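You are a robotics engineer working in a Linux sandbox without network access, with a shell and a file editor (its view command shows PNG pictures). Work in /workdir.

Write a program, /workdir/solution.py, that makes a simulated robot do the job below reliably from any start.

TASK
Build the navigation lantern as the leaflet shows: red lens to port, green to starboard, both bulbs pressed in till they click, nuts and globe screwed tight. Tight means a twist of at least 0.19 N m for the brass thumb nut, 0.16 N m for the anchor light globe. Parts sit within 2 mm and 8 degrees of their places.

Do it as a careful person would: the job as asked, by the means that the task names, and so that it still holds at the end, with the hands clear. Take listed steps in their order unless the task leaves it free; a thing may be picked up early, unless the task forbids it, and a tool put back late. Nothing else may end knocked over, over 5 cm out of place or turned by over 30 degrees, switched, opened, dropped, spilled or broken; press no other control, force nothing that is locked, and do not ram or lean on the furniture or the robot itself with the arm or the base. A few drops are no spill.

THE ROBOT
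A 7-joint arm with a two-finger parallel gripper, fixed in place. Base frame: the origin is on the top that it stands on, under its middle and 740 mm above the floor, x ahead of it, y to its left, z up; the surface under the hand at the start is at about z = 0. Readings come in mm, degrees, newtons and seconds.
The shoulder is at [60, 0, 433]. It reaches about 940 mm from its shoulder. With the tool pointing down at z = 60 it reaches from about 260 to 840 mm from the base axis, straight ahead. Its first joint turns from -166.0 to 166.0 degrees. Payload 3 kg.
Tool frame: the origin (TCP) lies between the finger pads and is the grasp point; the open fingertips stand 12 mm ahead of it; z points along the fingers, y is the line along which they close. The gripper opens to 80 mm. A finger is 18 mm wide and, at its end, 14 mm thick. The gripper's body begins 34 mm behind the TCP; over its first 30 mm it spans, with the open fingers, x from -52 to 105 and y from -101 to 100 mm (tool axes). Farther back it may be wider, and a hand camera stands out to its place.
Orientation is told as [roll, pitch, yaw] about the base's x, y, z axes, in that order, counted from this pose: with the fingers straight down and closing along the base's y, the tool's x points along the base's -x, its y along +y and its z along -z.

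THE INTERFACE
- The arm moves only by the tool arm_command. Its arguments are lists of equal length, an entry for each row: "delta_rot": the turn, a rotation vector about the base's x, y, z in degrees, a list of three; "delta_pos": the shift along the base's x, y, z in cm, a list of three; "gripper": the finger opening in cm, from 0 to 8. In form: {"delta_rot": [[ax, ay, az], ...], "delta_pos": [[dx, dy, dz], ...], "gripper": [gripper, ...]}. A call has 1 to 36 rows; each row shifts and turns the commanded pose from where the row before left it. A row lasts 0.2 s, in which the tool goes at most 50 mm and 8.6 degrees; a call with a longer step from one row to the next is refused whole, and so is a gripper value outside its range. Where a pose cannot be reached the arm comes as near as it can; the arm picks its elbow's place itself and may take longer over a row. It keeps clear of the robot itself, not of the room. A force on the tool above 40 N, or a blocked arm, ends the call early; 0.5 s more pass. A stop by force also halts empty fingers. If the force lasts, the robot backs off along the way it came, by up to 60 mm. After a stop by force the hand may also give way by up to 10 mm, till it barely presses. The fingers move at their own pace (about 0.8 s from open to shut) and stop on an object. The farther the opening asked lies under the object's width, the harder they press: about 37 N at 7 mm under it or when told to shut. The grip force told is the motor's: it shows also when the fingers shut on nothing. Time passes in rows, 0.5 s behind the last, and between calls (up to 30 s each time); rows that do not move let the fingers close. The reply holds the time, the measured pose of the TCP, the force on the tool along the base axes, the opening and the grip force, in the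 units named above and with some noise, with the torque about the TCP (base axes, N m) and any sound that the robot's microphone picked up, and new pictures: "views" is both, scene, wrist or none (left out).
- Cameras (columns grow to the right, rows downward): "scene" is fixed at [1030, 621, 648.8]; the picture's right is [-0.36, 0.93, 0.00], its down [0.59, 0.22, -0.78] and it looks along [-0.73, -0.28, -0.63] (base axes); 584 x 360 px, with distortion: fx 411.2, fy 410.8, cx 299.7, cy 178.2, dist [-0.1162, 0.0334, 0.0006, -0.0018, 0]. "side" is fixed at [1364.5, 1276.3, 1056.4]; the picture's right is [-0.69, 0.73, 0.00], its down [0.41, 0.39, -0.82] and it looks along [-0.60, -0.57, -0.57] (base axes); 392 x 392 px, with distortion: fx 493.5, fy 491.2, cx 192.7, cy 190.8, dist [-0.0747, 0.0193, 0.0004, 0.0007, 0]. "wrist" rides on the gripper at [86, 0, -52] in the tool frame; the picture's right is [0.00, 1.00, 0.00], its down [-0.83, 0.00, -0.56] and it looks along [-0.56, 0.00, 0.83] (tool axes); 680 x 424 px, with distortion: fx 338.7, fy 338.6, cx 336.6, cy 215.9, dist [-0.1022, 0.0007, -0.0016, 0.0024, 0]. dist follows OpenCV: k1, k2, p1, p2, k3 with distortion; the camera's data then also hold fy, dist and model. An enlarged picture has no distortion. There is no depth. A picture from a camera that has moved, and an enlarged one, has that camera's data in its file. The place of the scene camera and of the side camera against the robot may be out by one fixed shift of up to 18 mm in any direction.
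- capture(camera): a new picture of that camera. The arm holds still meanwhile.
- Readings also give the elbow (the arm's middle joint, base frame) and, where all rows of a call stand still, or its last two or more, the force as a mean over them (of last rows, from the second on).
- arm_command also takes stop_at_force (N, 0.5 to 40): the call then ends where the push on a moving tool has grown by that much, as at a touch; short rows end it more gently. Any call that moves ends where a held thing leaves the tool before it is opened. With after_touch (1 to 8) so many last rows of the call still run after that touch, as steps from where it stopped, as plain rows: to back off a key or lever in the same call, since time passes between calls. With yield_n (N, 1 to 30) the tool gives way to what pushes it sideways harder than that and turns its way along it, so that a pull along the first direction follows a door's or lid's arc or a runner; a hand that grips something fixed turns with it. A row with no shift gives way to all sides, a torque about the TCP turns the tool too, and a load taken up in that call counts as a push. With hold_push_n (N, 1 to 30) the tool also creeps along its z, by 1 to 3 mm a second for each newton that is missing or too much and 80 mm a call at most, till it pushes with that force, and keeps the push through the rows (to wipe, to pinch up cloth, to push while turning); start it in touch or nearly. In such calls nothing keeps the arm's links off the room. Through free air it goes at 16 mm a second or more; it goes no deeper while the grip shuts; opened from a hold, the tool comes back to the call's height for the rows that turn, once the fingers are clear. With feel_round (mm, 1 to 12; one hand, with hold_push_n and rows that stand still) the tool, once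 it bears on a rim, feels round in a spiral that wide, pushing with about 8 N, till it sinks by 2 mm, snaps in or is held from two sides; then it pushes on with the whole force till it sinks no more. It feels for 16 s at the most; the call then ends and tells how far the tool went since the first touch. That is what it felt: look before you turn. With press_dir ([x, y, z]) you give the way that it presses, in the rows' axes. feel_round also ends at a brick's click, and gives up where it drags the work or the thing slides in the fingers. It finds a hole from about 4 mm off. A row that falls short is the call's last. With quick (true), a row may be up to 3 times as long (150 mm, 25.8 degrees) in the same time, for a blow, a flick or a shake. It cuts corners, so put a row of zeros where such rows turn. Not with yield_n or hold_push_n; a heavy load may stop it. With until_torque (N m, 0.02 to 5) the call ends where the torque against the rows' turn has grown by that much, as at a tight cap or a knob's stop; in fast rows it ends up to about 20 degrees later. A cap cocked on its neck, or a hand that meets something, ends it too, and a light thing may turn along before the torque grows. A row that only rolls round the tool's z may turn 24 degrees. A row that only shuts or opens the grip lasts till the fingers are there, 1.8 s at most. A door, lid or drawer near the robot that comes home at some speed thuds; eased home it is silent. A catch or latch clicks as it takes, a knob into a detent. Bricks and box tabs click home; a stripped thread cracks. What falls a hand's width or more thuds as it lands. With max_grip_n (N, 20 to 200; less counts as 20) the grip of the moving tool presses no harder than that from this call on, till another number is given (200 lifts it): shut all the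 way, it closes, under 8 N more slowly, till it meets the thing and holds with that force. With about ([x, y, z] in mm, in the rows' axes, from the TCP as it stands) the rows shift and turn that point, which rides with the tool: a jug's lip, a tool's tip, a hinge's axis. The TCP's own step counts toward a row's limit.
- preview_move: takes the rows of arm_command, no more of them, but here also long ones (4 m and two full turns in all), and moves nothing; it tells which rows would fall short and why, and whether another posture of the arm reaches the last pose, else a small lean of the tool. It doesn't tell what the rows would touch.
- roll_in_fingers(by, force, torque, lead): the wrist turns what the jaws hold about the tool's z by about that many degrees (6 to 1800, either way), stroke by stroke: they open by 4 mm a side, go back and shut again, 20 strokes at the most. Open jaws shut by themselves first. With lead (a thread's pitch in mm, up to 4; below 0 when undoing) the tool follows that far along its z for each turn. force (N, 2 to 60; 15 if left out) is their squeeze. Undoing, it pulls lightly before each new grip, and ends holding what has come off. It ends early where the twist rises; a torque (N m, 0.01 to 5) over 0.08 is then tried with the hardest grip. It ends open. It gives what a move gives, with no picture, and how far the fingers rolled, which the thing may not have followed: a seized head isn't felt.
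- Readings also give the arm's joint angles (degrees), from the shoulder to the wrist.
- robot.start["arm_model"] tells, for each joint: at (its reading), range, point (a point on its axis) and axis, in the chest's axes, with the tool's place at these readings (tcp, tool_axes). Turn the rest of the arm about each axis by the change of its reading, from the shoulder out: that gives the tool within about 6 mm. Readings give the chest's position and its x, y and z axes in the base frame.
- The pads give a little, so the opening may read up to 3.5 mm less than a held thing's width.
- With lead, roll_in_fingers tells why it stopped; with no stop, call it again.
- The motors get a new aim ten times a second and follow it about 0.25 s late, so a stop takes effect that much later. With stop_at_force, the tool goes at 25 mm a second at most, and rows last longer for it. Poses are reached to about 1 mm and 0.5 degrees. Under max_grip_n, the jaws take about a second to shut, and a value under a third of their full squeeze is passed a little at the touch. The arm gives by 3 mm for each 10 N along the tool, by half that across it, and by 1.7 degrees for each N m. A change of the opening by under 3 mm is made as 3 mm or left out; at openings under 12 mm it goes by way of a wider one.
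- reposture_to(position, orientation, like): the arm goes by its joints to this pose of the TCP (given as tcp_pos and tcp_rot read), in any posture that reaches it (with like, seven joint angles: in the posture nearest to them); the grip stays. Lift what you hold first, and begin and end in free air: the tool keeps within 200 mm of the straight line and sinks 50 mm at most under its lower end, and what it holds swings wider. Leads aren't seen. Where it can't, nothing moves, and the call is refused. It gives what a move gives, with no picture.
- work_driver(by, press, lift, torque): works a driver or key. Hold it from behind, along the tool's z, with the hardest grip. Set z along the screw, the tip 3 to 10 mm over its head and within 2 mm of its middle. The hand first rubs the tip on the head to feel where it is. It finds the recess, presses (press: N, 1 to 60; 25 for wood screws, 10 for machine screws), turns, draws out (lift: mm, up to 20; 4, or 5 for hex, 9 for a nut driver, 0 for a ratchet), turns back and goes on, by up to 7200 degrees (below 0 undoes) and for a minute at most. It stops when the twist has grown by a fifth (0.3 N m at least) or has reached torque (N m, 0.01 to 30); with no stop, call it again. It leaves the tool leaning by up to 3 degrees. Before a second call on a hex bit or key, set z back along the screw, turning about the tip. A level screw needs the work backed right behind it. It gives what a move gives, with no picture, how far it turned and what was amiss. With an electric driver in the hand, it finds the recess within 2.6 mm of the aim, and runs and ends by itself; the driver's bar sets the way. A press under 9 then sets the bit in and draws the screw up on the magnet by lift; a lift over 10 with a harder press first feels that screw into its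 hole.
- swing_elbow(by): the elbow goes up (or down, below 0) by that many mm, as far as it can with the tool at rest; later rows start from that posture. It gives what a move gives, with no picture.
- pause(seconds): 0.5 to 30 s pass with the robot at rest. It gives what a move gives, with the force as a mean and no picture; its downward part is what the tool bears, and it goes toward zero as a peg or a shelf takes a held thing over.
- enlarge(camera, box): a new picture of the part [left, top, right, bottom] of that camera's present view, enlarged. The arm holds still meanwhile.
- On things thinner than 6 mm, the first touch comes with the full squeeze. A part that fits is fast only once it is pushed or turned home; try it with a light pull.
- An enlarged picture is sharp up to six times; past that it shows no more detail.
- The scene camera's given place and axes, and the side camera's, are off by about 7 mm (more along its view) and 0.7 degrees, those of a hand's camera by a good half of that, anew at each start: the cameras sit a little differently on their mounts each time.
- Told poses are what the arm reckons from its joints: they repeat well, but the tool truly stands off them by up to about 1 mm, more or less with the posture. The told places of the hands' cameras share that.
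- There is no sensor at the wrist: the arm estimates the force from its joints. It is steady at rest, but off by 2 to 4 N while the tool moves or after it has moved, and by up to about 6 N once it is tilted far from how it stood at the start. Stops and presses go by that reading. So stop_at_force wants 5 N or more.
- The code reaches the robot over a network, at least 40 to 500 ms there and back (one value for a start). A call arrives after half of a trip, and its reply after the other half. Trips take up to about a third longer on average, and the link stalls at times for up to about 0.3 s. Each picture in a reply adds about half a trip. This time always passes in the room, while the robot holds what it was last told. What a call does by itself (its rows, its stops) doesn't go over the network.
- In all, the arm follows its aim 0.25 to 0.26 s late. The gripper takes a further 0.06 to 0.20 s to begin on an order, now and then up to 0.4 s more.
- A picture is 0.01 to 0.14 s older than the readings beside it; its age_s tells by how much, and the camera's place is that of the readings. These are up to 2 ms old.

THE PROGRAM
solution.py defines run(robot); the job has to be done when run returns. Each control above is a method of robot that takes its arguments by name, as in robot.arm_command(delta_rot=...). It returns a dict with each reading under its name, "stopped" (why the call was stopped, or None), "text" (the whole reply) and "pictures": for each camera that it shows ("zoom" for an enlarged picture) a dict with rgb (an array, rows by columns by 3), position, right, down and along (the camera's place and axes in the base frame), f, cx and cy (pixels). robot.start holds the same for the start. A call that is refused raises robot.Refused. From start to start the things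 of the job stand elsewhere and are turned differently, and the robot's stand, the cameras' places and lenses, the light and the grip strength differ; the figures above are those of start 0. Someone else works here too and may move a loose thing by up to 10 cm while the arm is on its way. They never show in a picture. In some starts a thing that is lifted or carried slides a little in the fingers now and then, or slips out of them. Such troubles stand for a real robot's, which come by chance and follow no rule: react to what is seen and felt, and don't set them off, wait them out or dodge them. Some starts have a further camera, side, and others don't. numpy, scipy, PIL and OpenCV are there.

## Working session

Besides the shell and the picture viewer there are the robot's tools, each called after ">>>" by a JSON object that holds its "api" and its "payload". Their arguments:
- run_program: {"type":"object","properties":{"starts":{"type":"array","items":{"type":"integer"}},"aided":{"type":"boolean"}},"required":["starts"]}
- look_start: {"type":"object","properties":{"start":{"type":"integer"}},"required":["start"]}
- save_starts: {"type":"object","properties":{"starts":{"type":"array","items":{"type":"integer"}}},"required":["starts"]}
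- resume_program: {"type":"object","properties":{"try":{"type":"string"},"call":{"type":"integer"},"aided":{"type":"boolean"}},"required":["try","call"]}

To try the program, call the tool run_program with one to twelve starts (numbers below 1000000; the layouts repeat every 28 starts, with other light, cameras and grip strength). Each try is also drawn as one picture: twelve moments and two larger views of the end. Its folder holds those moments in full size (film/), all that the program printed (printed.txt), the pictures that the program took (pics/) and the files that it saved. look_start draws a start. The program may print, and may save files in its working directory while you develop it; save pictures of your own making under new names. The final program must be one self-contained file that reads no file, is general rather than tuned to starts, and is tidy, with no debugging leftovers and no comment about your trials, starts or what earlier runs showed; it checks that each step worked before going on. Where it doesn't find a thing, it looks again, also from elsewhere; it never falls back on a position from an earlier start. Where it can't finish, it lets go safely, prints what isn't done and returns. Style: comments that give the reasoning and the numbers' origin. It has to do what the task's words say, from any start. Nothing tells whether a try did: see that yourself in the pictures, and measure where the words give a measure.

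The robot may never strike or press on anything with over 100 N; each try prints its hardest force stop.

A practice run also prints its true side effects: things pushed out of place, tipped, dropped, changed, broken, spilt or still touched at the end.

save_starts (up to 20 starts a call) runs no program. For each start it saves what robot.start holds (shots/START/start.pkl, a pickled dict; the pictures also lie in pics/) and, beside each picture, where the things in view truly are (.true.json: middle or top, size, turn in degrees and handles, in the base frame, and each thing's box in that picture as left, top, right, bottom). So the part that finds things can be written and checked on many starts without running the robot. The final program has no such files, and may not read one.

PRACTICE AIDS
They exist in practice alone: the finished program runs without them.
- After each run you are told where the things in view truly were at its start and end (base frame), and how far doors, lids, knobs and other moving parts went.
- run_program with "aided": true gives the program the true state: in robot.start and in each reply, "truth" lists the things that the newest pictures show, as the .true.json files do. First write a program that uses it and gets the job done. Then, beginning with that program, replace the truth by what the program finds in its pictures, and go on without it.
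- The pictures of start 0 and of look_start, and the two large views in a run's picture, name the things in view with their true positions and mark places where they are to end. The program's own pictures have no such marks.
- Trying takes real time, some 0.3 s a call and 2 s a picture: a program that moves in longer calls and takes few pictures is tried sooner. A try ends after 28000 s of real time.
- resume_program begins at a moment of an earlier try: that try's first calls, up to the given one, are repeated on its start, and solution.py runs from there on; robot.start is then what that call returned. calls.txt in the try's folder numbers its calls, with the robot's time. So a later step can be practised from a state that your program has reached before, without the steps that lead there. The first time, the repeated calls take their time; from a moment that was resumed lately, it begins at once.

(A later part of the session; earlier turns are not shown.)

View /workdir/tmp/sheet0.png

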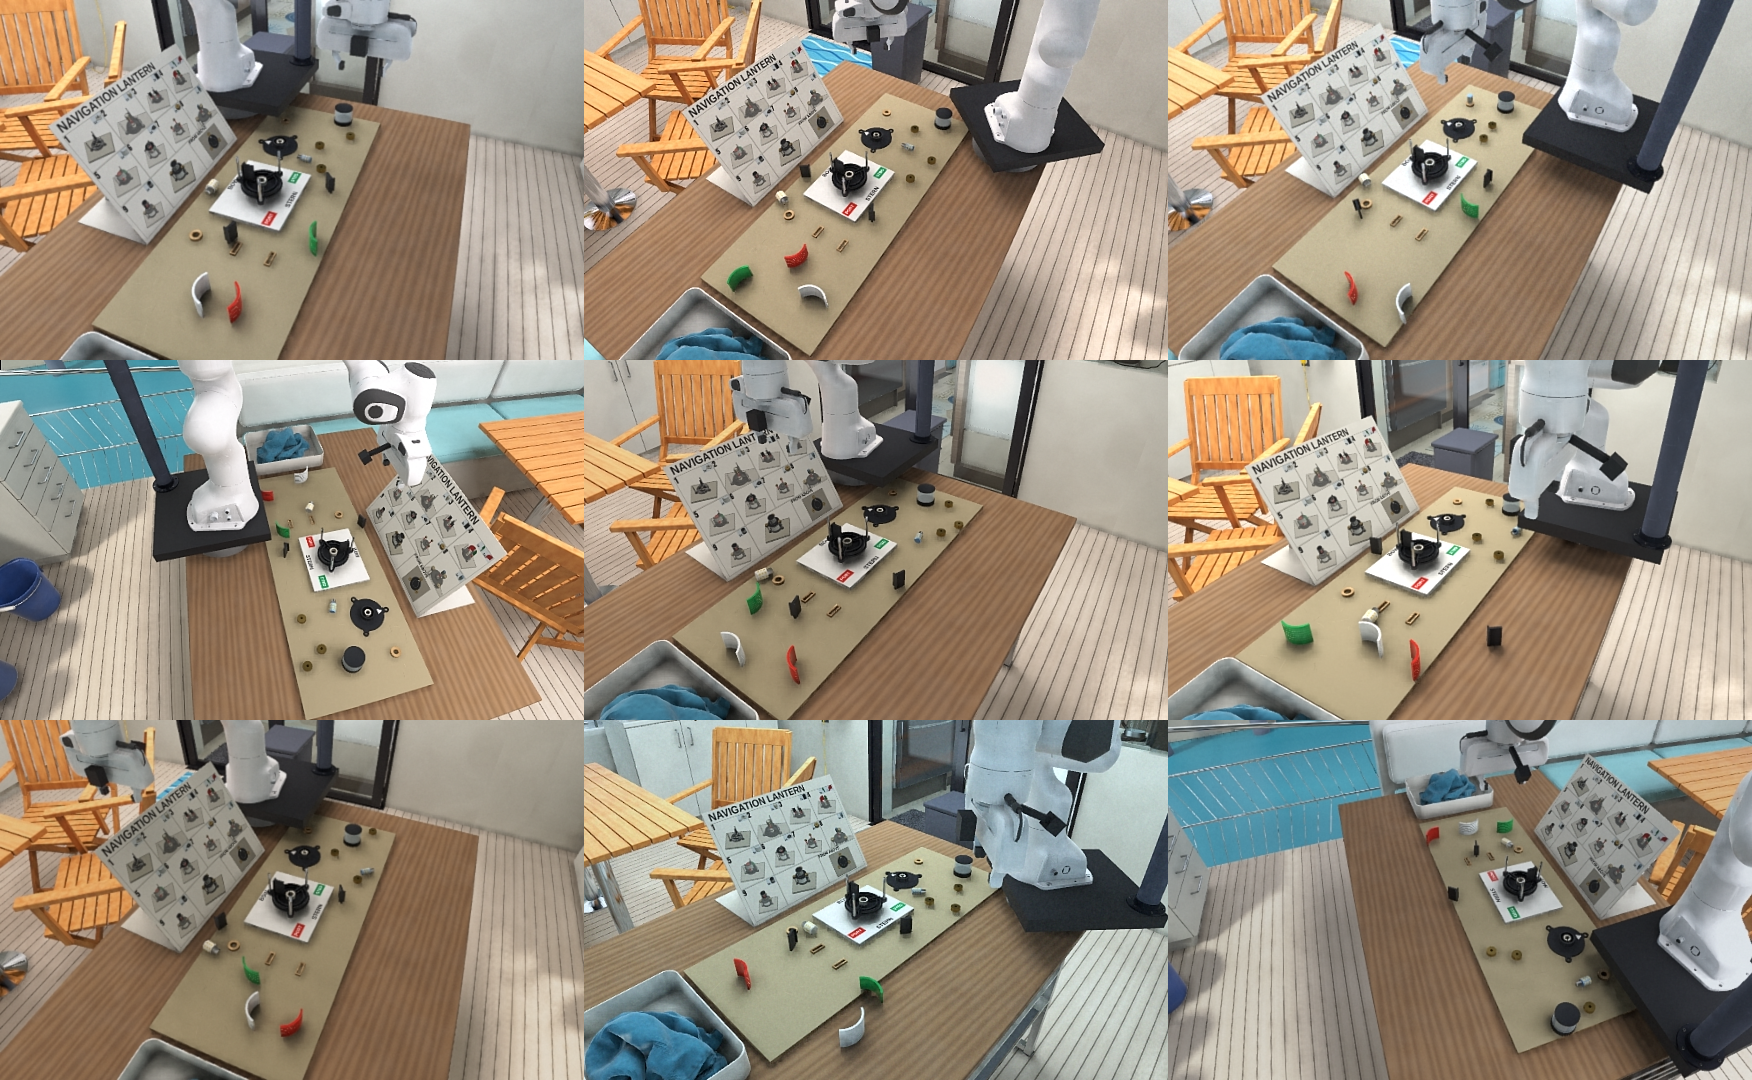

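```bash
cd /workdir; awk '/^[0-9]/{s=$1} /lens|screen|globe|nut/{ if ($(NF-1)!=0) print s,$0}' tmp/all.txt; echo; awk '/^[0-9]/{s=$1} /lens|screen|globe|nut|bulb|deck/{ r=substr($NF,3)+0; if (r<250 || r>790) print s,$0}' tmp/all.txt; grep leaflet tmp/all.txt; python3 - <<'E'
import json,glob
names=set()
for f in glob.glob('/workdir/shots/*/pics/*.true.json'):
    for t in json.load(open(f))['things']:
        names.add((t['name'],tuple(t.keys())))
for n in names: print(n)
E
```

```text
7      green side lens [489.0, 331.0, 28.0] [15.0, 58.0, 45.0] -130.0 17 r=590
9      light screen [627.0, 517.0, 6.0] [27.0, 16.0, 46.0] -25.0 90 r=813
16      red side lens [578.0, 387.0, 12.0] [15.0, 58.0, 45.0] 133.0 90 r=696
18      red side lens [96.0, 736.0, 8.0] [15.0, 58.0, 45.0] 45.0 90 r=742
26      green side lens [119.0, 616.0, 12.0] [15.0, 58.0, 45.0] -151.0 90 r=627

1      anchor light globe [-133.0, -170.0, 37.0] [54.0, 54.0, 56.0] -99.0 0 r=216
1      green side lens [284.0, -802.0, 32.0] [15.0, 58.0, 45.0] -144.0 0 r=851
2      brass thumb nut [170.0, 83.0, 17.0] [25.0, 25.0, 15.0] -172.0 0 r=189
2      red side lens [258.0, 760.0, 32.0] [15.0, 58.0, 45.0] -130.0 0 r=803
3      green side lens [188.0, -70.0, 32.0] [15.0, 58.0, 45.0] -144.0 0 r=201
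3      light screen [184.0, -152.0, 32.0] [27.0, 16.0, 46.0] 62.0 0 r=239
3      red side lens [164.0, 102.0, 32.0] [15.0, 58.0, 45.0] -122.0 0 r=193
4      red side lens [728.0, 413.0, 32.0] [15.0, 58.0, 45.0] -40.0 0 r=837
4      white stern lens [762.0, 292.0, 32.0] [21.0, 68.0, 45.0] 168.0 0 r=816
5      anchor light globe [231.0, 50.0, 37.0] [54.0, 54.0, 56.0] -1.0 0 r=236
5      green side lens [382.0, 725.0, 32.0] [15.0, 58.0, 45.0] 111.0 0 r=819
5      small lantern bulb [171.0, 155.0, 18.0] [18.0, 18.0, 38.0] 60.0 90 r=231
6      red side lens [703.0, 415.0, 32.0] [15.0, 58.0, 45.0] 64.0 0 r=816
7      brass thumb nut [240.0, -57.0, 17.0] [25.0, 25.0, 15.0] -135.0 0 r=247
7      red side lens [754.0, 285.0, 32.0] [15.0, 58.0, 45.0] -143.0 0 r=806
8      red side lens [704.0, 450.0, 32.0] [15.0, 58.0, 45.0] 31.0 0 r=836
9      light screen [627.0, 517.0, 6.0] [27.0, 16.0, 46.0] -25.0 90 r=813
9      red side lens [667.0, 440.0, 32.0] [15.0, 58.0, 45.0] -8.0 0 r=799
9      white stern lens [749.0, 300.0, 32.0] [21.0, 68.0, 45.0] -104.0 0 r=807
10      anchor light globe [-117.0, -180.0, 37.0] [54.0, 54.0, 56.0] 156.0 0 r=215
10      green side lens [228.0, -768.0, 32.0] [15.0, 58.0, 45.0] 80.0 0 r=801
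11      red side lens [759.0, 427.0, 32.0] [15.0, 58.0, 45.0] -124.0 0 r=871
12      white stern lens [751.0, 316.0, 32.0] [21.0, 68.0, 45.0] -168.0 0 r=815
13      brass thumb nut [180.0, -59.0, 17.0] [25.0, 25.0, 15.0] -153.0 0 r=189
14      red side lens [672.0, 451.0, 32.0] [15.0, 58.0, 45.0] -11.0 0 r=809
14      white stern lens [733.0, 415.0, 32.0] [21.0, 68.0, 45.0] 64.0 0 r=842
15      red side lens [661.0, 484.0, 23.0] [15.0, 58.0, 45.0] -104.0 0 r=819
16      brass thumb nut [203.0, -66.0, 17.0] [25.0, 25.0, 15.0] -7.0 0 r=213
16      green side lens [795.0, 257.0, 32.0] [15.0, 58.0, 45.0] 86.0 0 r=836
17      red side lens [739.0, 396.0, 32.0] [15.0, 58.0, 45.0] -28.0 0 r=838
18      brass thumb nut [210.0, 129.0, 17.0] [25.0, 25.0, 15.0] -90.0 0 r=246
19      anchor light globe [16.0, -207.0, 37.0] [54.0, 54.0, 56.0] -16.0 0 r=208
19      light screen [767.0, -394.0, 32.0] [27.0, 16.0, 46.0] -57.0 0 r=862
20      red side lens [766.0, 305.0, 32.0] [15.0, 58.0, 45.0] -76.0 0 r=824
21      anchor light globe [202.0, 62.0, 37.0] [54.0, 54.0, 56.0] 176.0 0 r=211
21      brass thumb nut [242.0, 1.0, 17.0] [25.0, 25.0, 15.0] 63.0 0 r=242
21      green side lens [392.0, 696.0, 32.0] [15.0, 58.0, 45.0] -42.0 0 r=799
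22      brass thumb nut [190.0, -73.0, 17.0] [25.0, 25.0, 15.0] -71.0 0 r=204
22      green side lens [802.0, 234.0, 32.0] [15.0, 58.0, 45.0] 98.0 0 r=835
23      brass thumb nut [189.0, 77.0, 17.0] [25.0, 25.0, 15.0] -156.0 0 r=204
23      light screen [397.0, 725.0, 32.0] [27.0, 16.0, 46.0] -88.0 0 r=827
24      green side lens [769.0, 212.0, 32.0] [15.0, 58.0, 45.0] 115.0 0 r=798
24      red side lens [746.0, 337.0, 32.0] [15.0, 58.0, 45.0] -5.0 0 r=819
26      red side lens [316.0, 747.0, 32.0] [15.0, 58.0, 45.0] 77.0 0 r=811
27      red side lens [696.0, 431.0, 32.0] [15.0, 58.0, 45.0] -34.0 0 r=819
     lantern leaflet [-153.0, -691.0, 133.0] [420.0, 193.0, 265.0] 135.0 0 r=708
     lantern leaflet [585.0, 380.0, 133.0] [420.0, 193.0, 265.0] -89.0 0 r=698
     lantern leaflet [593.0, -238.0, 133.0] [420.0, 193.0, 265.0] -90.0 0 r=639
     lantern leaflet [418.0, 12.0, 133.0] [420.0, 193.0, 265.0] 178.0 0 r=418
     lantern leaflet [413.0, 8.0, 133.0] [420.0, 193.0, 265.0] 177.0 0 r=413
     lantern leaflet [441.0, 14.0, 133.0] [420.0, 193.0, 265.0] 179.0 0 r=441
     lantern leaflet [390.0, 15.0, 133.0] [420.0, 193.0, 265.0] -179.0 0 r=390
     lantern leaflet [-158.0, -676.0, 133.0] [420.0, 193.0, 265.0] 134.0 0 r=694
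     lantern leaflet [414.0, 16.0, 133.0] [420.0, 193.0, 265.0] 179.0 0 r=414
     lantern leaflet [387.0, 10.0, 133.0] [420.0, 193.0, 265.0] -177.0 0 r=387
     lantern leaflet [453.0, 9.0, 133.0] [420.0, 193.0, 265.0] 178.0 0 r=453
     lantern leaflet [389.0, 15.0, 133.0] [420.0, 193.0, 265.0] 179.0 0 r=389
     lantern leaflet [668.0, -159.0, 133.0] [420.0, 193.0, 265.0] -133.0 0 r=687
     lantern leaflet [434.0, 15.0, 133.0] [420.0, 193.0, 265.0] 178.0 0 r=434
     lantern leaflet [591.0, 337.0, 133.0] [420.0, 193.0, 265.0] -87.0 0 r=680
     lantern leaflet [377.0, -598.0, 133.0] [420.0, 193.0, 265.0] 178.0 0 r=707
     lantern leaflet [584.0, 407.0, 133.0] [420.0, 193.0, 265.0] -91.0 0 r=712
     lantern leaflet [405.0, 10.0, 133.0] [420.0, 193.0, 265.0] 179.0 0 r=405
     lantern leaflet [581.0, 432.0, 133.0] [420.0, 193.0, 265.0] -90.0 0 r=724
('white stern lens', ('name', 'centre', 'size', 'yaw', 'tilt', 'foot_top_z'))
('light screen', ('name', 'centre', 'size', 'yaw', 'tilt', 'foot_top_z'))
('white stern lens', ('name', 'centre', 'size', 'yaw', 'tilt', 'foot_top_z', 'box'))
('light screen', ('name', 'centre', 'size', 'yaw', 'tilt', 'foot_top_z', 'box'))
('lantern deck', ('name', 'centre', 'size', 'yaw', 'tilt', 'foot_top_z'))
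('brass thumb nut', ('name', 'centre', 'size', 'yaw', 'tilt', 'foot_top_z'))
('lantern kit board', ('name', 'centre', 'size', 'yaw', 'tilt', 'foot_top_z', 'box'))
('red side lens', ('name', 'centre', 'size', 'yaw', 'tilt', 'foot_top_z'))
('lantern leaflet', ('name', 'centre', 'size', 'yaw', 'tilt', 'foot_top_z', 'box'))
('lantern deck', ('name', 'centre', 'size', 'yaw', 'tilt', 'foot_top_z', 'box'))
('lantern foot', ('name', 'centre', 'size', 'yaw', 'tilt', 'foot_top_z', 'box'))
('brass thumb nut', ('name', 'centre', 'size', 'yaw', 'tilt', 'foot_top_z', 'box'))
('green side lens', ('name', 'centre', 'size', 'yaw', 'tilt', 'foot_top_z'))
('anchor light globe', ('name', 'centre', 'size', 'yaw', 'tilt', 'foot_top_z'))
('small lantern bulb', ('name', 'centre', 'size', 'yaw', 'tilt', 'foot_top_z'))
('red side lens', ('name', 'centre', 'size', 'yaw', 'tilt', 'foot_top_z', 'box'))
('large lantern bulb', ('name', 'centre', 'size', 'yaw', 'tilt', 'foot_top_z'))
('green side lens', ('name', 'centre', 'size', 'yaw', 'tilt', 'foot_top_z', 'box'))
('anchor light globe', ('name', 'centre', 'size', 'yaw', 'tilt', 'foot_top_z', 'box'))
('small lantern bulb', ('name', 'centre', 'size', 'yaw', 'tilt', 'foot_top_z', 'box'))
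('large lantern bulb', ('name', 'centre', 'size', 'yaw', 'tilt', 'foot_top_z', 'box'))
```

View /workdir/tmp/sheet9.png

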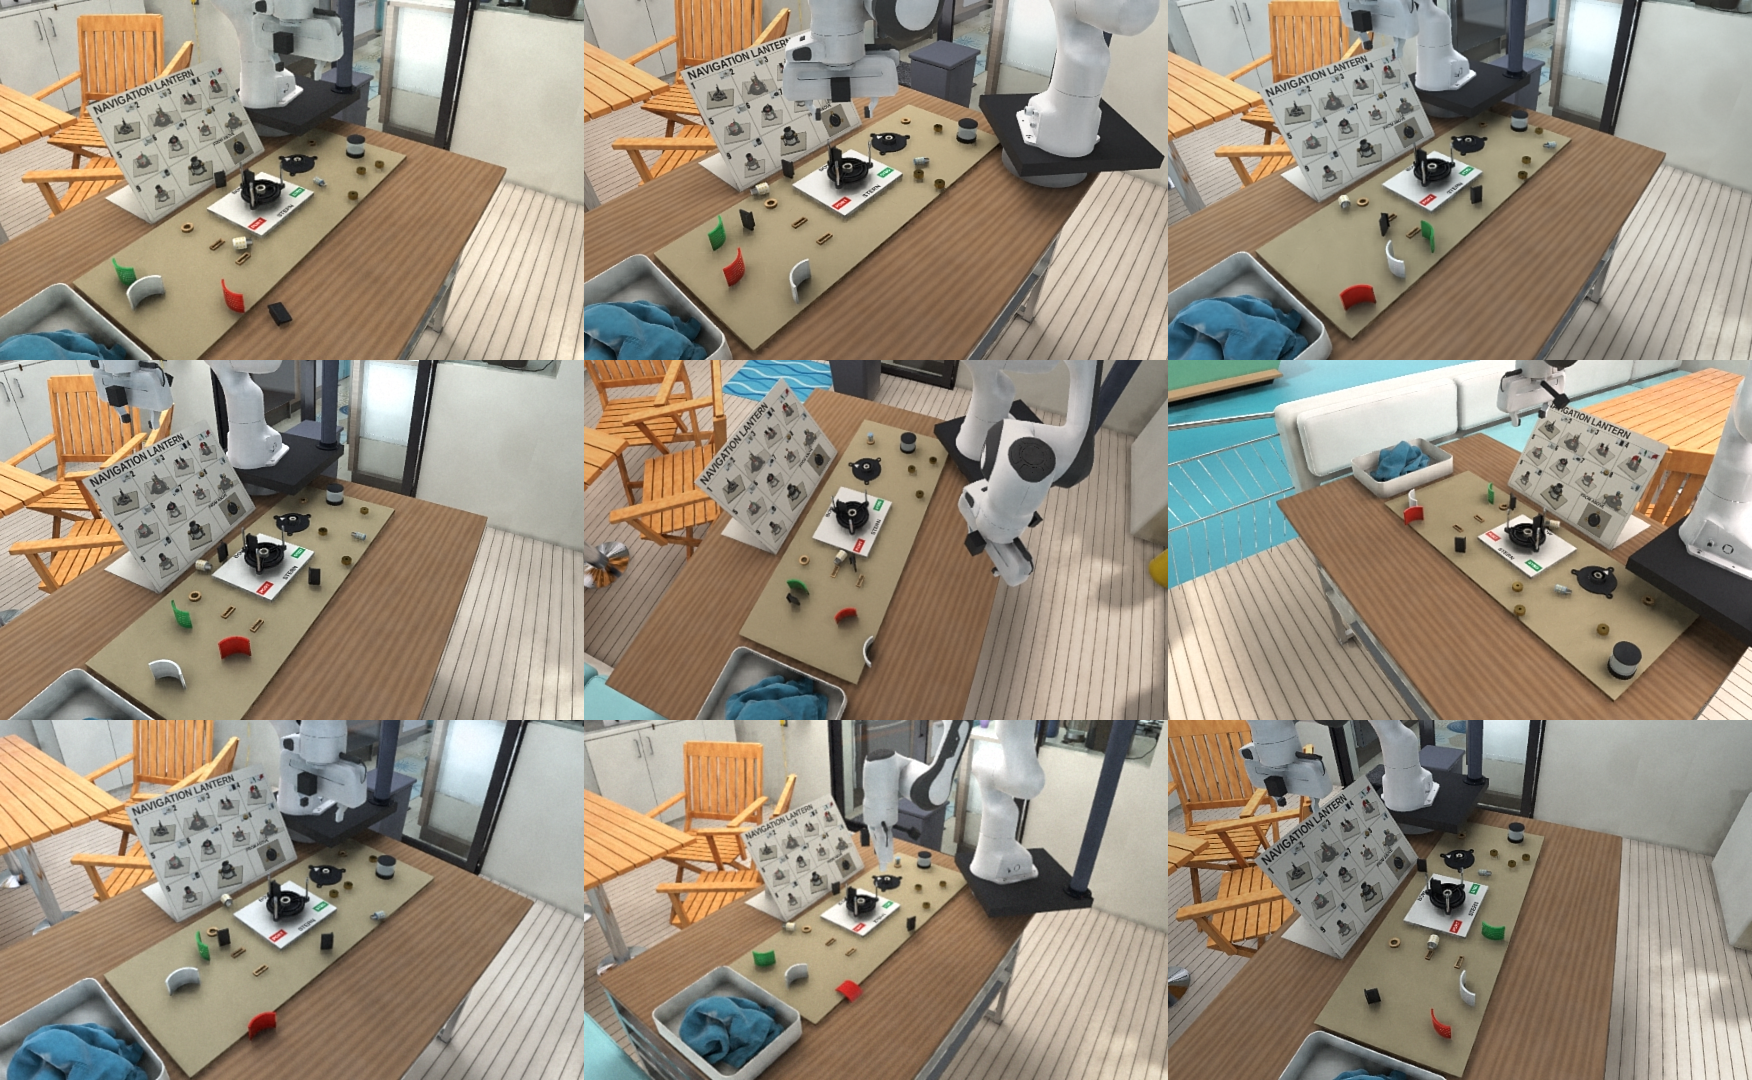

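View /workdir/tmp/sheet18.png

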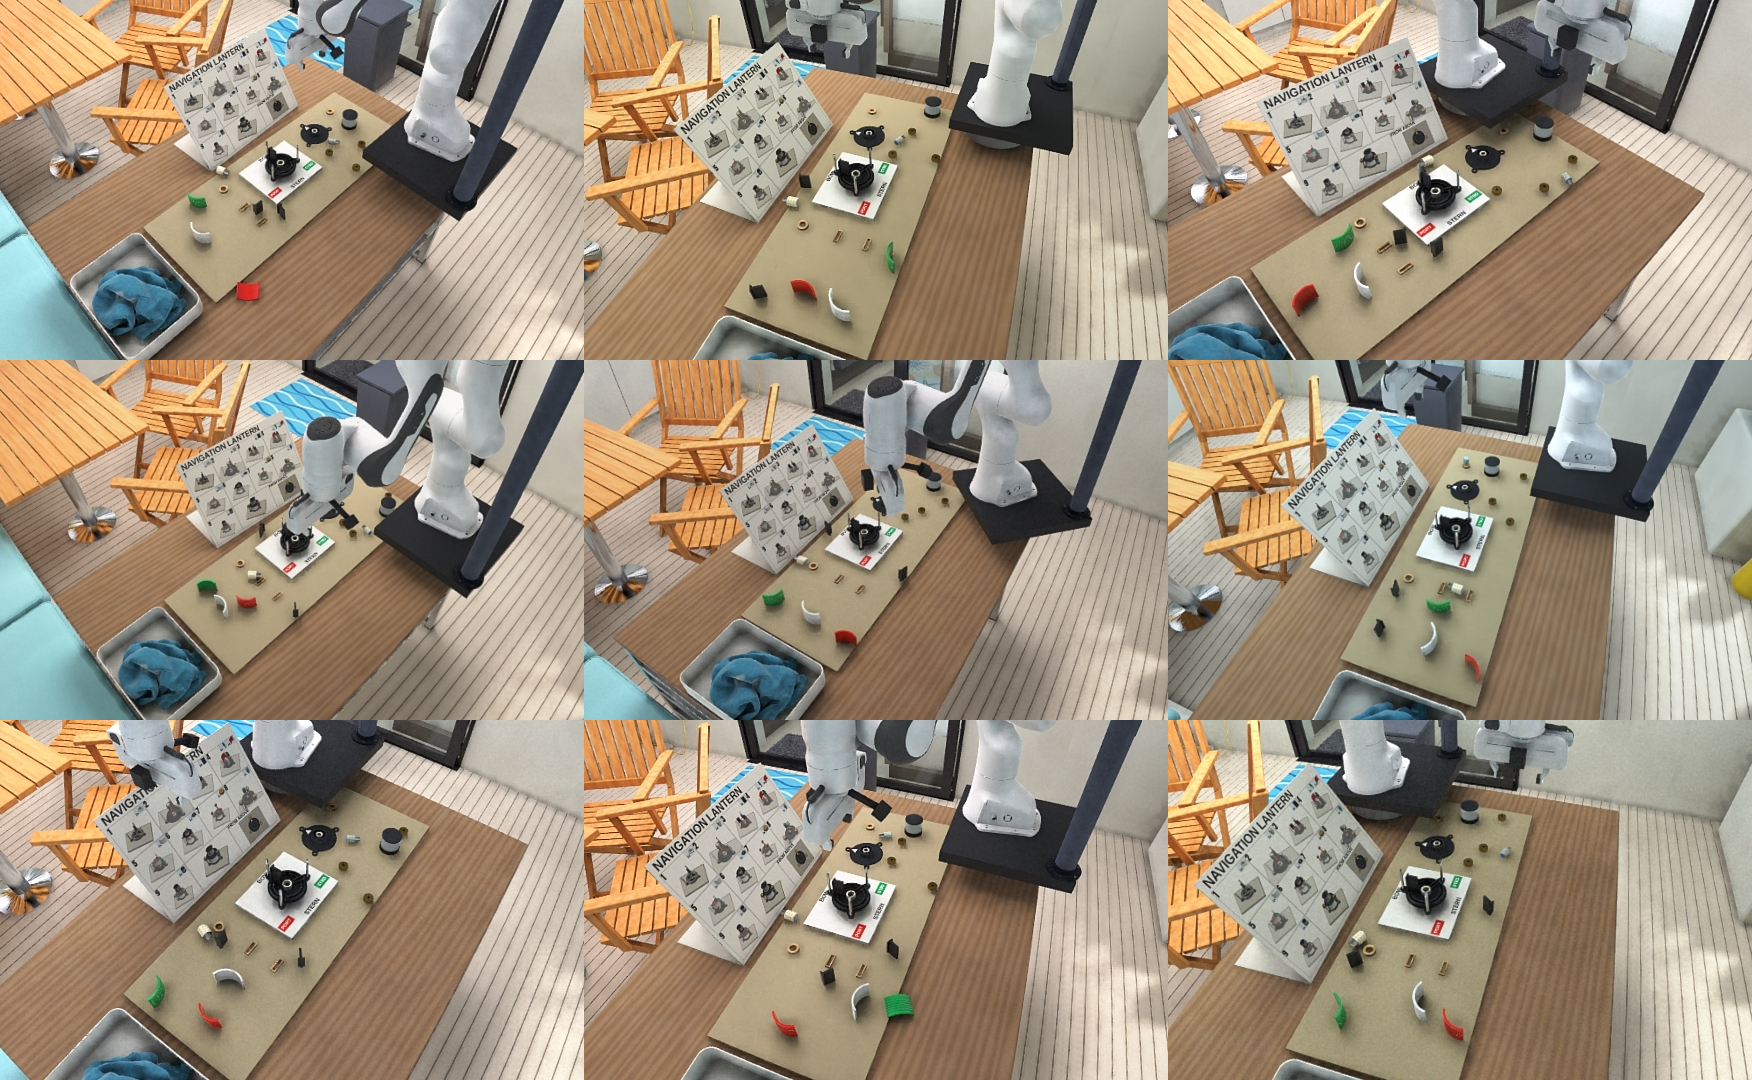

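```bash
cd /workdir; cat > solution.py <<'E'
import numpy as np, cv2, os, time, pickle
from scipy.spatial.transform import Rotation as Rot
R0=np.diag([-1.,1,-1])
def toR(rpy): return Rot.from_euler('xyz',rpy,degrees=True).as_matrix()@R0
def run(robot):
    print(os.getcwd(), os.listdir('.'), __file__ if '__file__' in globals() else None)
    st={'p':np.array(robot.start['tcp_pos']),'R':toR(robot.start['tcp_rot'])}
    def go(p,rpy,g=8,views=None):
        R=toR(rpy); p=np.array(p,float)
        dr=Rot.from_matrix(R@st['R'].T).as_rotvec(degrees=True); dp=p-st['p']
        n=int(max(1,np.ceil(np.linalg.norm(dp)/40),np.ceil(np.linalg.norm(dr)/8)))
        kw={} if views is None else {'views':views}
        r=robot.arm_command(delta_pos=[list(dp/n/10)]*n,delta_rot=[list(dr/n)]*n,gripper=[g]*n,**kw)
        print(r['text']); st['p']=p; st['R']=R
        return r
    r=go([420,380,260],[0,-15,0],views='wrist')
    print({k:v for k,v in r.items() if k not in('pictures','text')})
    for box in ([130,0,550,262],[130,150,550,412],[130,20,340,151],[340,20,550,151],[130,130,340,261],[340,130,550,261],[130,240,340,371],[340,240,550,371]):
        r=robot.enlarge(camera='wrist',box=box); print(r['text'], {k:(v if k!='rgb' else v.shape) for k,v in r['pictures']['zoom'].items()})
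    go([320,395,200],[0,0,0],views='wrist')
    go([320,395,140],[0,0,0],views='wrist')
    r=robot.enlarge(camera='wrist',box=[200,100,480,324])
    go([370,395,170],[0,30,0],views='wrist')
    r=robot.enlarge(camera='wrist',box=[200,100,480,324])
    go([369,195,200],[0,0,0],views='wrist')
    go([369,195,100],[0,0,0],views='wrist')
    go([395,75,100],[0,0,0],views='wrist')
    go([330,100,130],[0,0,0],views='wrist')
E
```

```text
(no output)
```

>>> {"api": "run_program", "payload": {"starts": [2], "aided": true}}

```text
start 2: the program ran to its end; ended at 12 s after 18 calls; force stops 0; side effects: none; picture: runs/004_start2/film.png
truly, at the start (base frame, mm): light screen middle [176.0, 348.0, 32.0], turned -92.0 degrees; light screen middle [387.0, 597.0, 32.0], turned -33.0 degrees; red side lens middle [258.0, 760.0, 32.0], turned -130.0 degrees; white stern lens middle [148.0, 730.0, 32.0], turned 26.0 degrees; green side lens middle [169.0, 451.0, 32.0], turned 78.0 degrees; lantern deck middle [369.0, 195.0, 18.0], turned -90.0 degrees; large lantern bulb middle [443.0, 512.0, 21.0], turned 155.0 degrees; small lantern bulb middle [395.0, 75.0, 28.0], turned -90.0 degrees; brass thumb nut middle [170.0, 83.0, 17.0], turned -172.0 degrees; brass thumb nut middle [270.0, 203.0, 17.0], turned -85.0 degrees; brass thumb nut middle [278.0, 138.0, 17.0], turned -173.0 degrees; anchor light globe middle [289.0, 33.0, 37.0], turned 134.0 degrees; lantern foot middle [320.0, 395.0, 58.0], turned -90.0 degrees; lantern kit board middle [295.0, 395.0, 9.0], turned -90.0 degrees; lantern leaflet middle [585.0, 380.0, 133.0], turned -89.0 degrees
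truly, at the end (base frame, mm): light screen middle [176.0, 348.0, 32.0], turned -92.0 degrees; light screen middle [387.0, 597.0, 32.0], turned -33.0 degrees; red side lens middle [258.0, 760.0, 32.0], turned -130.0 degrees; white stern lens middle [148.0, 730.0, 32.0], turned 26.0 degrees; green side lens middle [169.0, 451.0, 32.0], turned 78.0 degrees; lantern deck middle [369.0, 195.0, 18.0], turned -90.0 degrees; large lantern bulb middle [443.0, 512.0, 21.0], turned 155.0 degrees; small lantern bulb middle [395.0, 75.0, 28.0], turned -90.0 degrees; brass thumb nut middle [170.0, 83.0, 17.0], turned -172.0 degrees; brass thumb nut middle [270.0, 203.0, 17.0], turned -85.0 degrees; brass thumb nut middle [278.0, 138.0, 17.0], turned -173.0 degrees; anchor light globe middle [289.0, 33.0, 37.0], turned 134.0 degrees; lantern foot middle [320.0, 395.0, 58.0], turned -90.0 degrees; lantern kit board middle [295.0, 395.0, 9.0], turned -90.0 degrees; lantern leaflet middle [585.0, 380.0, 133.0], turned -89.0 degrees
]
chest axes: [[1.0, 0.0, 0.0], [0.0, 1.0, 0.0], [0.0, 0.0, 1.0]]
time: 4.8
tcp_pos: [320.5, 394.9, 140.3]
tcp_rot: [0.0, 0.1, -0.2]
wrist_force: [-1.0, 1.3, 0.3]
wrist_torque: [-0.13, 0.02, 0.02]
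width: 80.0
grasp_force: 0.1
joint angles: [47.6, 23.0, 7.3, 140.8, -9.8, 16.7, 63.9]
elbow: [186.0, 154.1, 691.7]
joints allow a turn about the tool's z of: [110.0, -310.0]
chest position: [0.1, -0.1, 433.1]
chest axes: [[1.0, 0.0, 0.0], [0.0, 1.0, 0.0], [0.0, 0.0, 1.0]]
time: 6.4
tcp_pos: [369.5, 395.7, 170.2]
tcp_rot: [0.1, 30.1, -0.1]
wrist_force: [-2.5, 1.5, 0.2]
wrist_torque: [-0.15, -0.12, 0.14]
width: 80.0
grasp_force: 0.0
joint angles: [23.3, 30.6, 22.8, 120.5, 12.0, 53.1, 36.3]
elbow: [254.9, 118.8, 666.0]
joints allow a turn about the tool's z of: [90.0, -290.0]
chest position: [0.1, -0.1, 433.1]
chest axes: [[1.0, -0.0001, 0.0], [0.0001, 1.0, 0.0], [0.0, 0.0, 1.0]]
time: 8.4
tcp_pos: [369.4, 194.7, 199.7]
tcp_rot: [0.3, -0.2, 0.0]
wrist_force: [-3.0, 0.5, 0.1]
wrist_torque: [0.01, -0.18, 0.08]
width: 80.0
grasp_force: 0.1
joint angles: [17.4, 0.3, 14.8, 162.5, 0.2, 16.9, 32.0]
elbow: [131.0, 44.1, 749.0]
joints allow a turn about the tool's z of: [80.0, -240.0]
chest position: [0.1, -0.1, 433.1]
chest axes: [[1.0, 0.0, 0.0], [0.0, 1.0, 0.0], [0.0, 0.0, 1.0]]
time: 9.7
tcp_pos: [369.4, 195.5, 100.0]
tcp_rot: [0.1, 0.0, -0.1]
wrist_force: [-0.1, 1.1, 1.1]
wrist_torque: [-0.16, 0.12, 0.11]
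width: 80.0
grasp_force: 0.1
joint angles: [27.9, 23.2, -0.1, 157.0, -18.7, -0.3, 46.6]
elbow: [237.0, 92.9, 690.9]
joints allow a turn about the tool's z of: [140.0, -300.0]
chest position: [0.1, -0.1, 433.1]
chest axes: [[1.0, 0.0, 0.0], [0.0, 1.0, 0.0], [0.0, 0.0, 1.0]]
time: 11.1
tcp_pos: [394.8, 74.6, 100.2]
tcp_rot: [0.2, -0.1, 0.0]
wrist_force: [-0.3, 1.0, 0.8]
wrist_torque: [-0.22, 0.1, -0.08]
width: 80.0
grasp_force: 0.0
joint angles: [9.1, 22.3, -2.8, 160.3, -25.3, -2.9, 31.8]
elbow: [254.0, 27.0, 694.0]
joints allow a turn about the tool's z of: [160.0, -280.0]
chest position: [0.1, -0.1, 433.1]
chest axes: [[1.0, 0.0, 0.0], [0.0, 1.0, 0.0], [0.0, 0.0, 1.0]]
time: 12.1
tcp_pos: [329.9, 100.2, 130.5]
tcp_rot: [0.1, -0.3, -0.1]
wrist_force: [-0.5, 2.0, 1.4]
wrist_torque: [-0.21, 0.03, 0.01]
width: 80.0
grasp_force: 0.0
joint angles: [21.6, 12.0, -7.6, 171.7, -22.5, -4.2, 36.7]
elbow: [199.1, 43.1, 724.9]
joints allow a turn about the tool's z of: [150.0, -290.0]
chest position: [0.1, -0.1, 433.1]
chest axes: [[1.0, 0.0, 0.0], [0.0, 1.0, 0.0], [0.0, 0.0, 1.0]]
```

```bash
cd /workdir/runs/004_start2; ls -R . | head -70; head -c 3500 printed.txt; cat calls.txt | head -30
```

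```text
.:
calls.txt
film
film.png
pics
printed.txt
solution.py

./film:
00_0s.png
01_0s.png
02_6s.png
03_6s.png
04_6s.png
05_6s.png
06_12s.png
07_12s.png
08_12s.png
09_12s.png
10_12s.png
11_12s.png

./pics:
000_scene.json
000_scene.png
000_side.json
000_side.png
000_wrist.json
000_wrist.png
001_wrist.json
001_wrist.png
002_zoom.json
002_zoom.png
003_zoom.json
003_zoom.png
004_zoom.json
004_zoom.png
005_zoom.json
005_zoom.png
006_zoom.json
006_zoom.png
007_zoom.json
007_zoom.png
008_zoom.json
008_zoom.png
009_zoom.json
009_zoom.png
010_wrist.json
010_wrist.png
011_wrist.json
011_wrist.png
012_zoom.json
012_zoom.png
013_wrist.json
013_wrist.png
015_zoom.json
015_zoom.png
016_wrist.json
016_wrist.png
017_wrist.json
017_wrist.png
018_wrist.json
018_wrist.png
019_wrist.json
019_wrist.png
/workdir/runs/004_start2 ['.link', 'solution.py', 'printed.txt', 'pics'] solution.py
time: 1.4
tcp_pos: [420.4, 380.5, 260.2]
tcp_rot: [-0.2, -14.7, -0.1]
wrist_force: [-1.3, 0.8, 1.4]
wrist_torque: [-0.24, 0.01, -0.04]
width: 80.0
grasp_force: 0.0
joint angles: [46.8, 9.2, 0.1, 138.1, -26.4, 25.0, 70.3]
elbow: [150.2, 96.1, 732.2]
joints allow a turn about the tool's z of: [50.0, -290.0]
chest position: [0.1, -0.1, 433.1]
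chest axes: [[1.0, 0.0, 0.0], [0.0, 1.0, 0.0], [0.0, 0.0, 1.0]]
{'stopped': None, 'time': 1.4, 'tcp_pos': [420.4, 380.5, 260.2], 'tcp_rot': [-0.2, -14.7, -0.1], 'wrist_force': [-1.3, 0.8, 1.4], 'wrist_torque': [-0.24, 0.01, -0.04], 'width': 80.0, 'grasp_force': 0.0, 'joint angles': [46.8, 9.2, 0.1, 138.1, -26.4, 25.0, 70.3], 'elbow': [150.2, 96.1, 732.2], "joints allow a turn about the tool's z of": [50.0, -290.0], 'chest position': [0.1, -0.1, 433.1], 'chest axes': [[1.0, 0.0, 0.0], [0.0, 1.0, 0.0], [0.0, 0.0, 1.0]], 'truth': [{'name': 'light screen', 'centre': [176.0, 348.0, 32.0], 'size': [27.0, 16.0, 46.0], 'yaw': -92.0, 'tilt': 0, 'foot_top_z': [9.0, 55.0]}, {'name': 'light screen', 'centre': [387.0, 597.0, 32.0], 'size': [27.0, 16.0, 46.0], 'yaw': -33.0, 'tilt': 0, 'foot_top_z': [9.0, 55.0]}, {'name': 'red side lens', 'centre': [258.0, 760.0, 32.0], 'size': [15.0, 58.0, 45.0], 'yaw': -130.0, 'tilt': 0, 'foot_top_z': [9.0, 54.0]}, {'name': 'white stern lens', 'centre': [148.0, 730.0, 32.0], 'size': [21.0, 68.0, 45.0], 'yaw': 26.0, 'tilt': 0, 'foot_top_z': [9.0, 54.0]}, {'name': 'green side lens', 'centre': [169.0, 451.0, 32.0], 'size': [15.0, 58.0, 45.0], 'yaw': 78.0, 'tilt': 0, 'foot_top_z': [9.0, 54.0]}, {'name': 'lantern deck', 'centre': [369.0, 195.0, 18.0], 'size': [120.0, 113.0, 18.0], 'yaw': -90.0, 'tilt': 0, 'foot_top_z': [9.0, 27.0]}, {'name': 'large lantern bulb', 'centre': [443.0, 512.0, 21.0], 'size': [24.0, 24.0, 40.0], 'yaw': 155.0, 'tilt': 90, 'foot_top_z': [9.0, 33.0]}, {'name': 'small lantern bulb', 'centre': [395.0, 75.0, 28.0], 'size': [18.0, 18.0, 38.0], 'yaw': -90.0, 'tilt': 0, 'foot_top_z': [9.0, 47.0]}, {'name': 'brass thumb nut', 'centre': [170.0, 83.0, 17.0], 'size': [25.0, 25.0, 15.0], 'yaw': -172.0, 'tilt': 0, 'foot_top_z': [9.0, 24.0]}, {'name':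 'brass thumb nut', 'centre': [270.0, 203.0, 17.0], 'size': [25.0, 25.0, 15.0], 'yaw': -85.0, 'tilt': 0, 'foot_top_z': [9.0, 24.0]}, {'name': 'brass thumb nut', 'centre': [278.0, 138.0, 17.0], 'size': [25.0, 25.0, 15.0], 'yaw': -173.0, 'tilt': 0, 'foot_top_z': [9.0, 24.0]}, {'name': 'anchor light globe', 'centre': [289.0, 33.0, 37.0], 'size': [54.0, 54.0, 56.0], 'yaw': 134.0, 'tilt': 0, 'foot_top_z': [9.0, 65.0]}, {'name': 'lantern leaflet', 'centre': [585.0, 380.0, 133.0], 'size': [420.0, 193.0, 265.0], 'yaw': -89.0, 'tilt': 0, 'foot_top_z': [0.0, 265.0]}, {'name': 'lantern foot', 'centre': [320.0, 395.0, 58.0], 'size': [200.0, 170.0, 98.0], 'yaw': -90.0, 'tilt': 0, 'foot_top_z': [9.0, 107.0]}, {'name': 'lantern kit board', 'centre': [295.0, 395.0, 9.0], 'size': [840.0, 330.0, 17.0], 'yaw': -90.0, 'tilt': 0, 'foot_top_z': [0.0, 17.0]}]}
1.46 times; it has an f, cx and cy of its own {'position': array([324.5, 380.2, 287.9]), 'right': array([ 0.0022,  1.    , -0.0017]), 'down': array([ 6.563e-01, -1.000e-04,  7.546e-01]), 'along': array([ 0.7546, -0.0028, -0.6563]), 'f': 495.8, 'cx': 336.7, 'cy': 350.9, 'age_s': 0.019, 'rgb': (423, 680, 3)}
1.47 times; it has an f, cx and cy of its own {'position': array([324.5, 380.2, 288. ]), 'right': array([ 01 1.4 s arm_command
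2 1.5 s enlarge
3 1.6 s enlarge
4 1.8 s enlarge
5 2.0 s enlarge
6 2.1 s enlarge
7 2.2 s enlarge
8 2.4 s enlarge
9 2.5 s enlarge
10 3.8 s arm_command
11 4.8 s arm_command
12 5.0 s enlarge
13 6.4 s arm_command
14 6.6 s enlarge
15 8.4 s arm_command
16 9.7 s arm_command
17 11.1 s arm_command
18 12.1 s arm_command
```

View /workdir/runs/004_start2/pics/001_wrist.png

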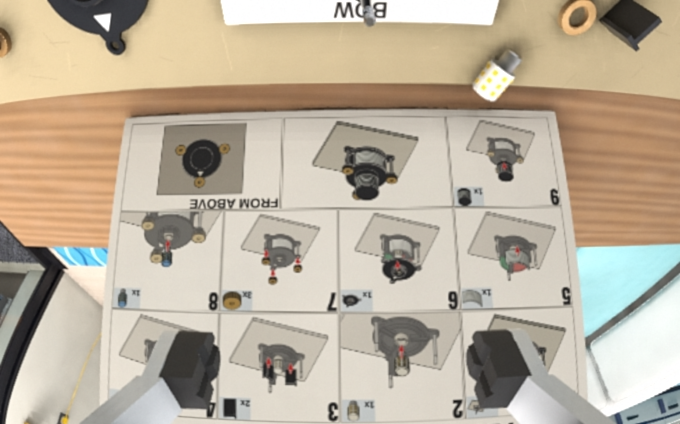

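```bash
cd /workdir; cat > tmp/mont.py <<'E'
import sys,cv2,numpy as np
out=sys.argv[1]; n=int(sys.argv[2]); fs=sys.argv[3:]
ims=[]
for f in fs:
    im=cv2.imread(f); h,w=im.shape[:2]; s=min(680/w,424/h); im=cv2.resize(im,(int(w*s),int(h*s)),interpolation=cv2.INTER_CUBIC if s>1 else cv2.INTER_AREA)
    c=np.zeros((424,680,3),np.uint8); c[:im.shape[0],:im.shape[1]]=im
    cv2.putText(c,f.split('/')[-1],(4,14),0,0.45,(0,255,255),1); ims.append(c)
while len(ims)%n: ims.append(np.zeros_like(ims[0]))
cv2.imwrite(out,np.vstack([np.hstack(ims[i:i+n]) for i in range(0,len(ims),n)]))
E
cd runs/004_start2/pics; python3 /workdir/tmp/mont.py /workdir/tmp/m.png 2 00[4-9]_zoom.png;  python3 /workdir/tmp/mont.py /workdir/tmp/m2.png 2 01?_*.png
```

```text
(no output)
```

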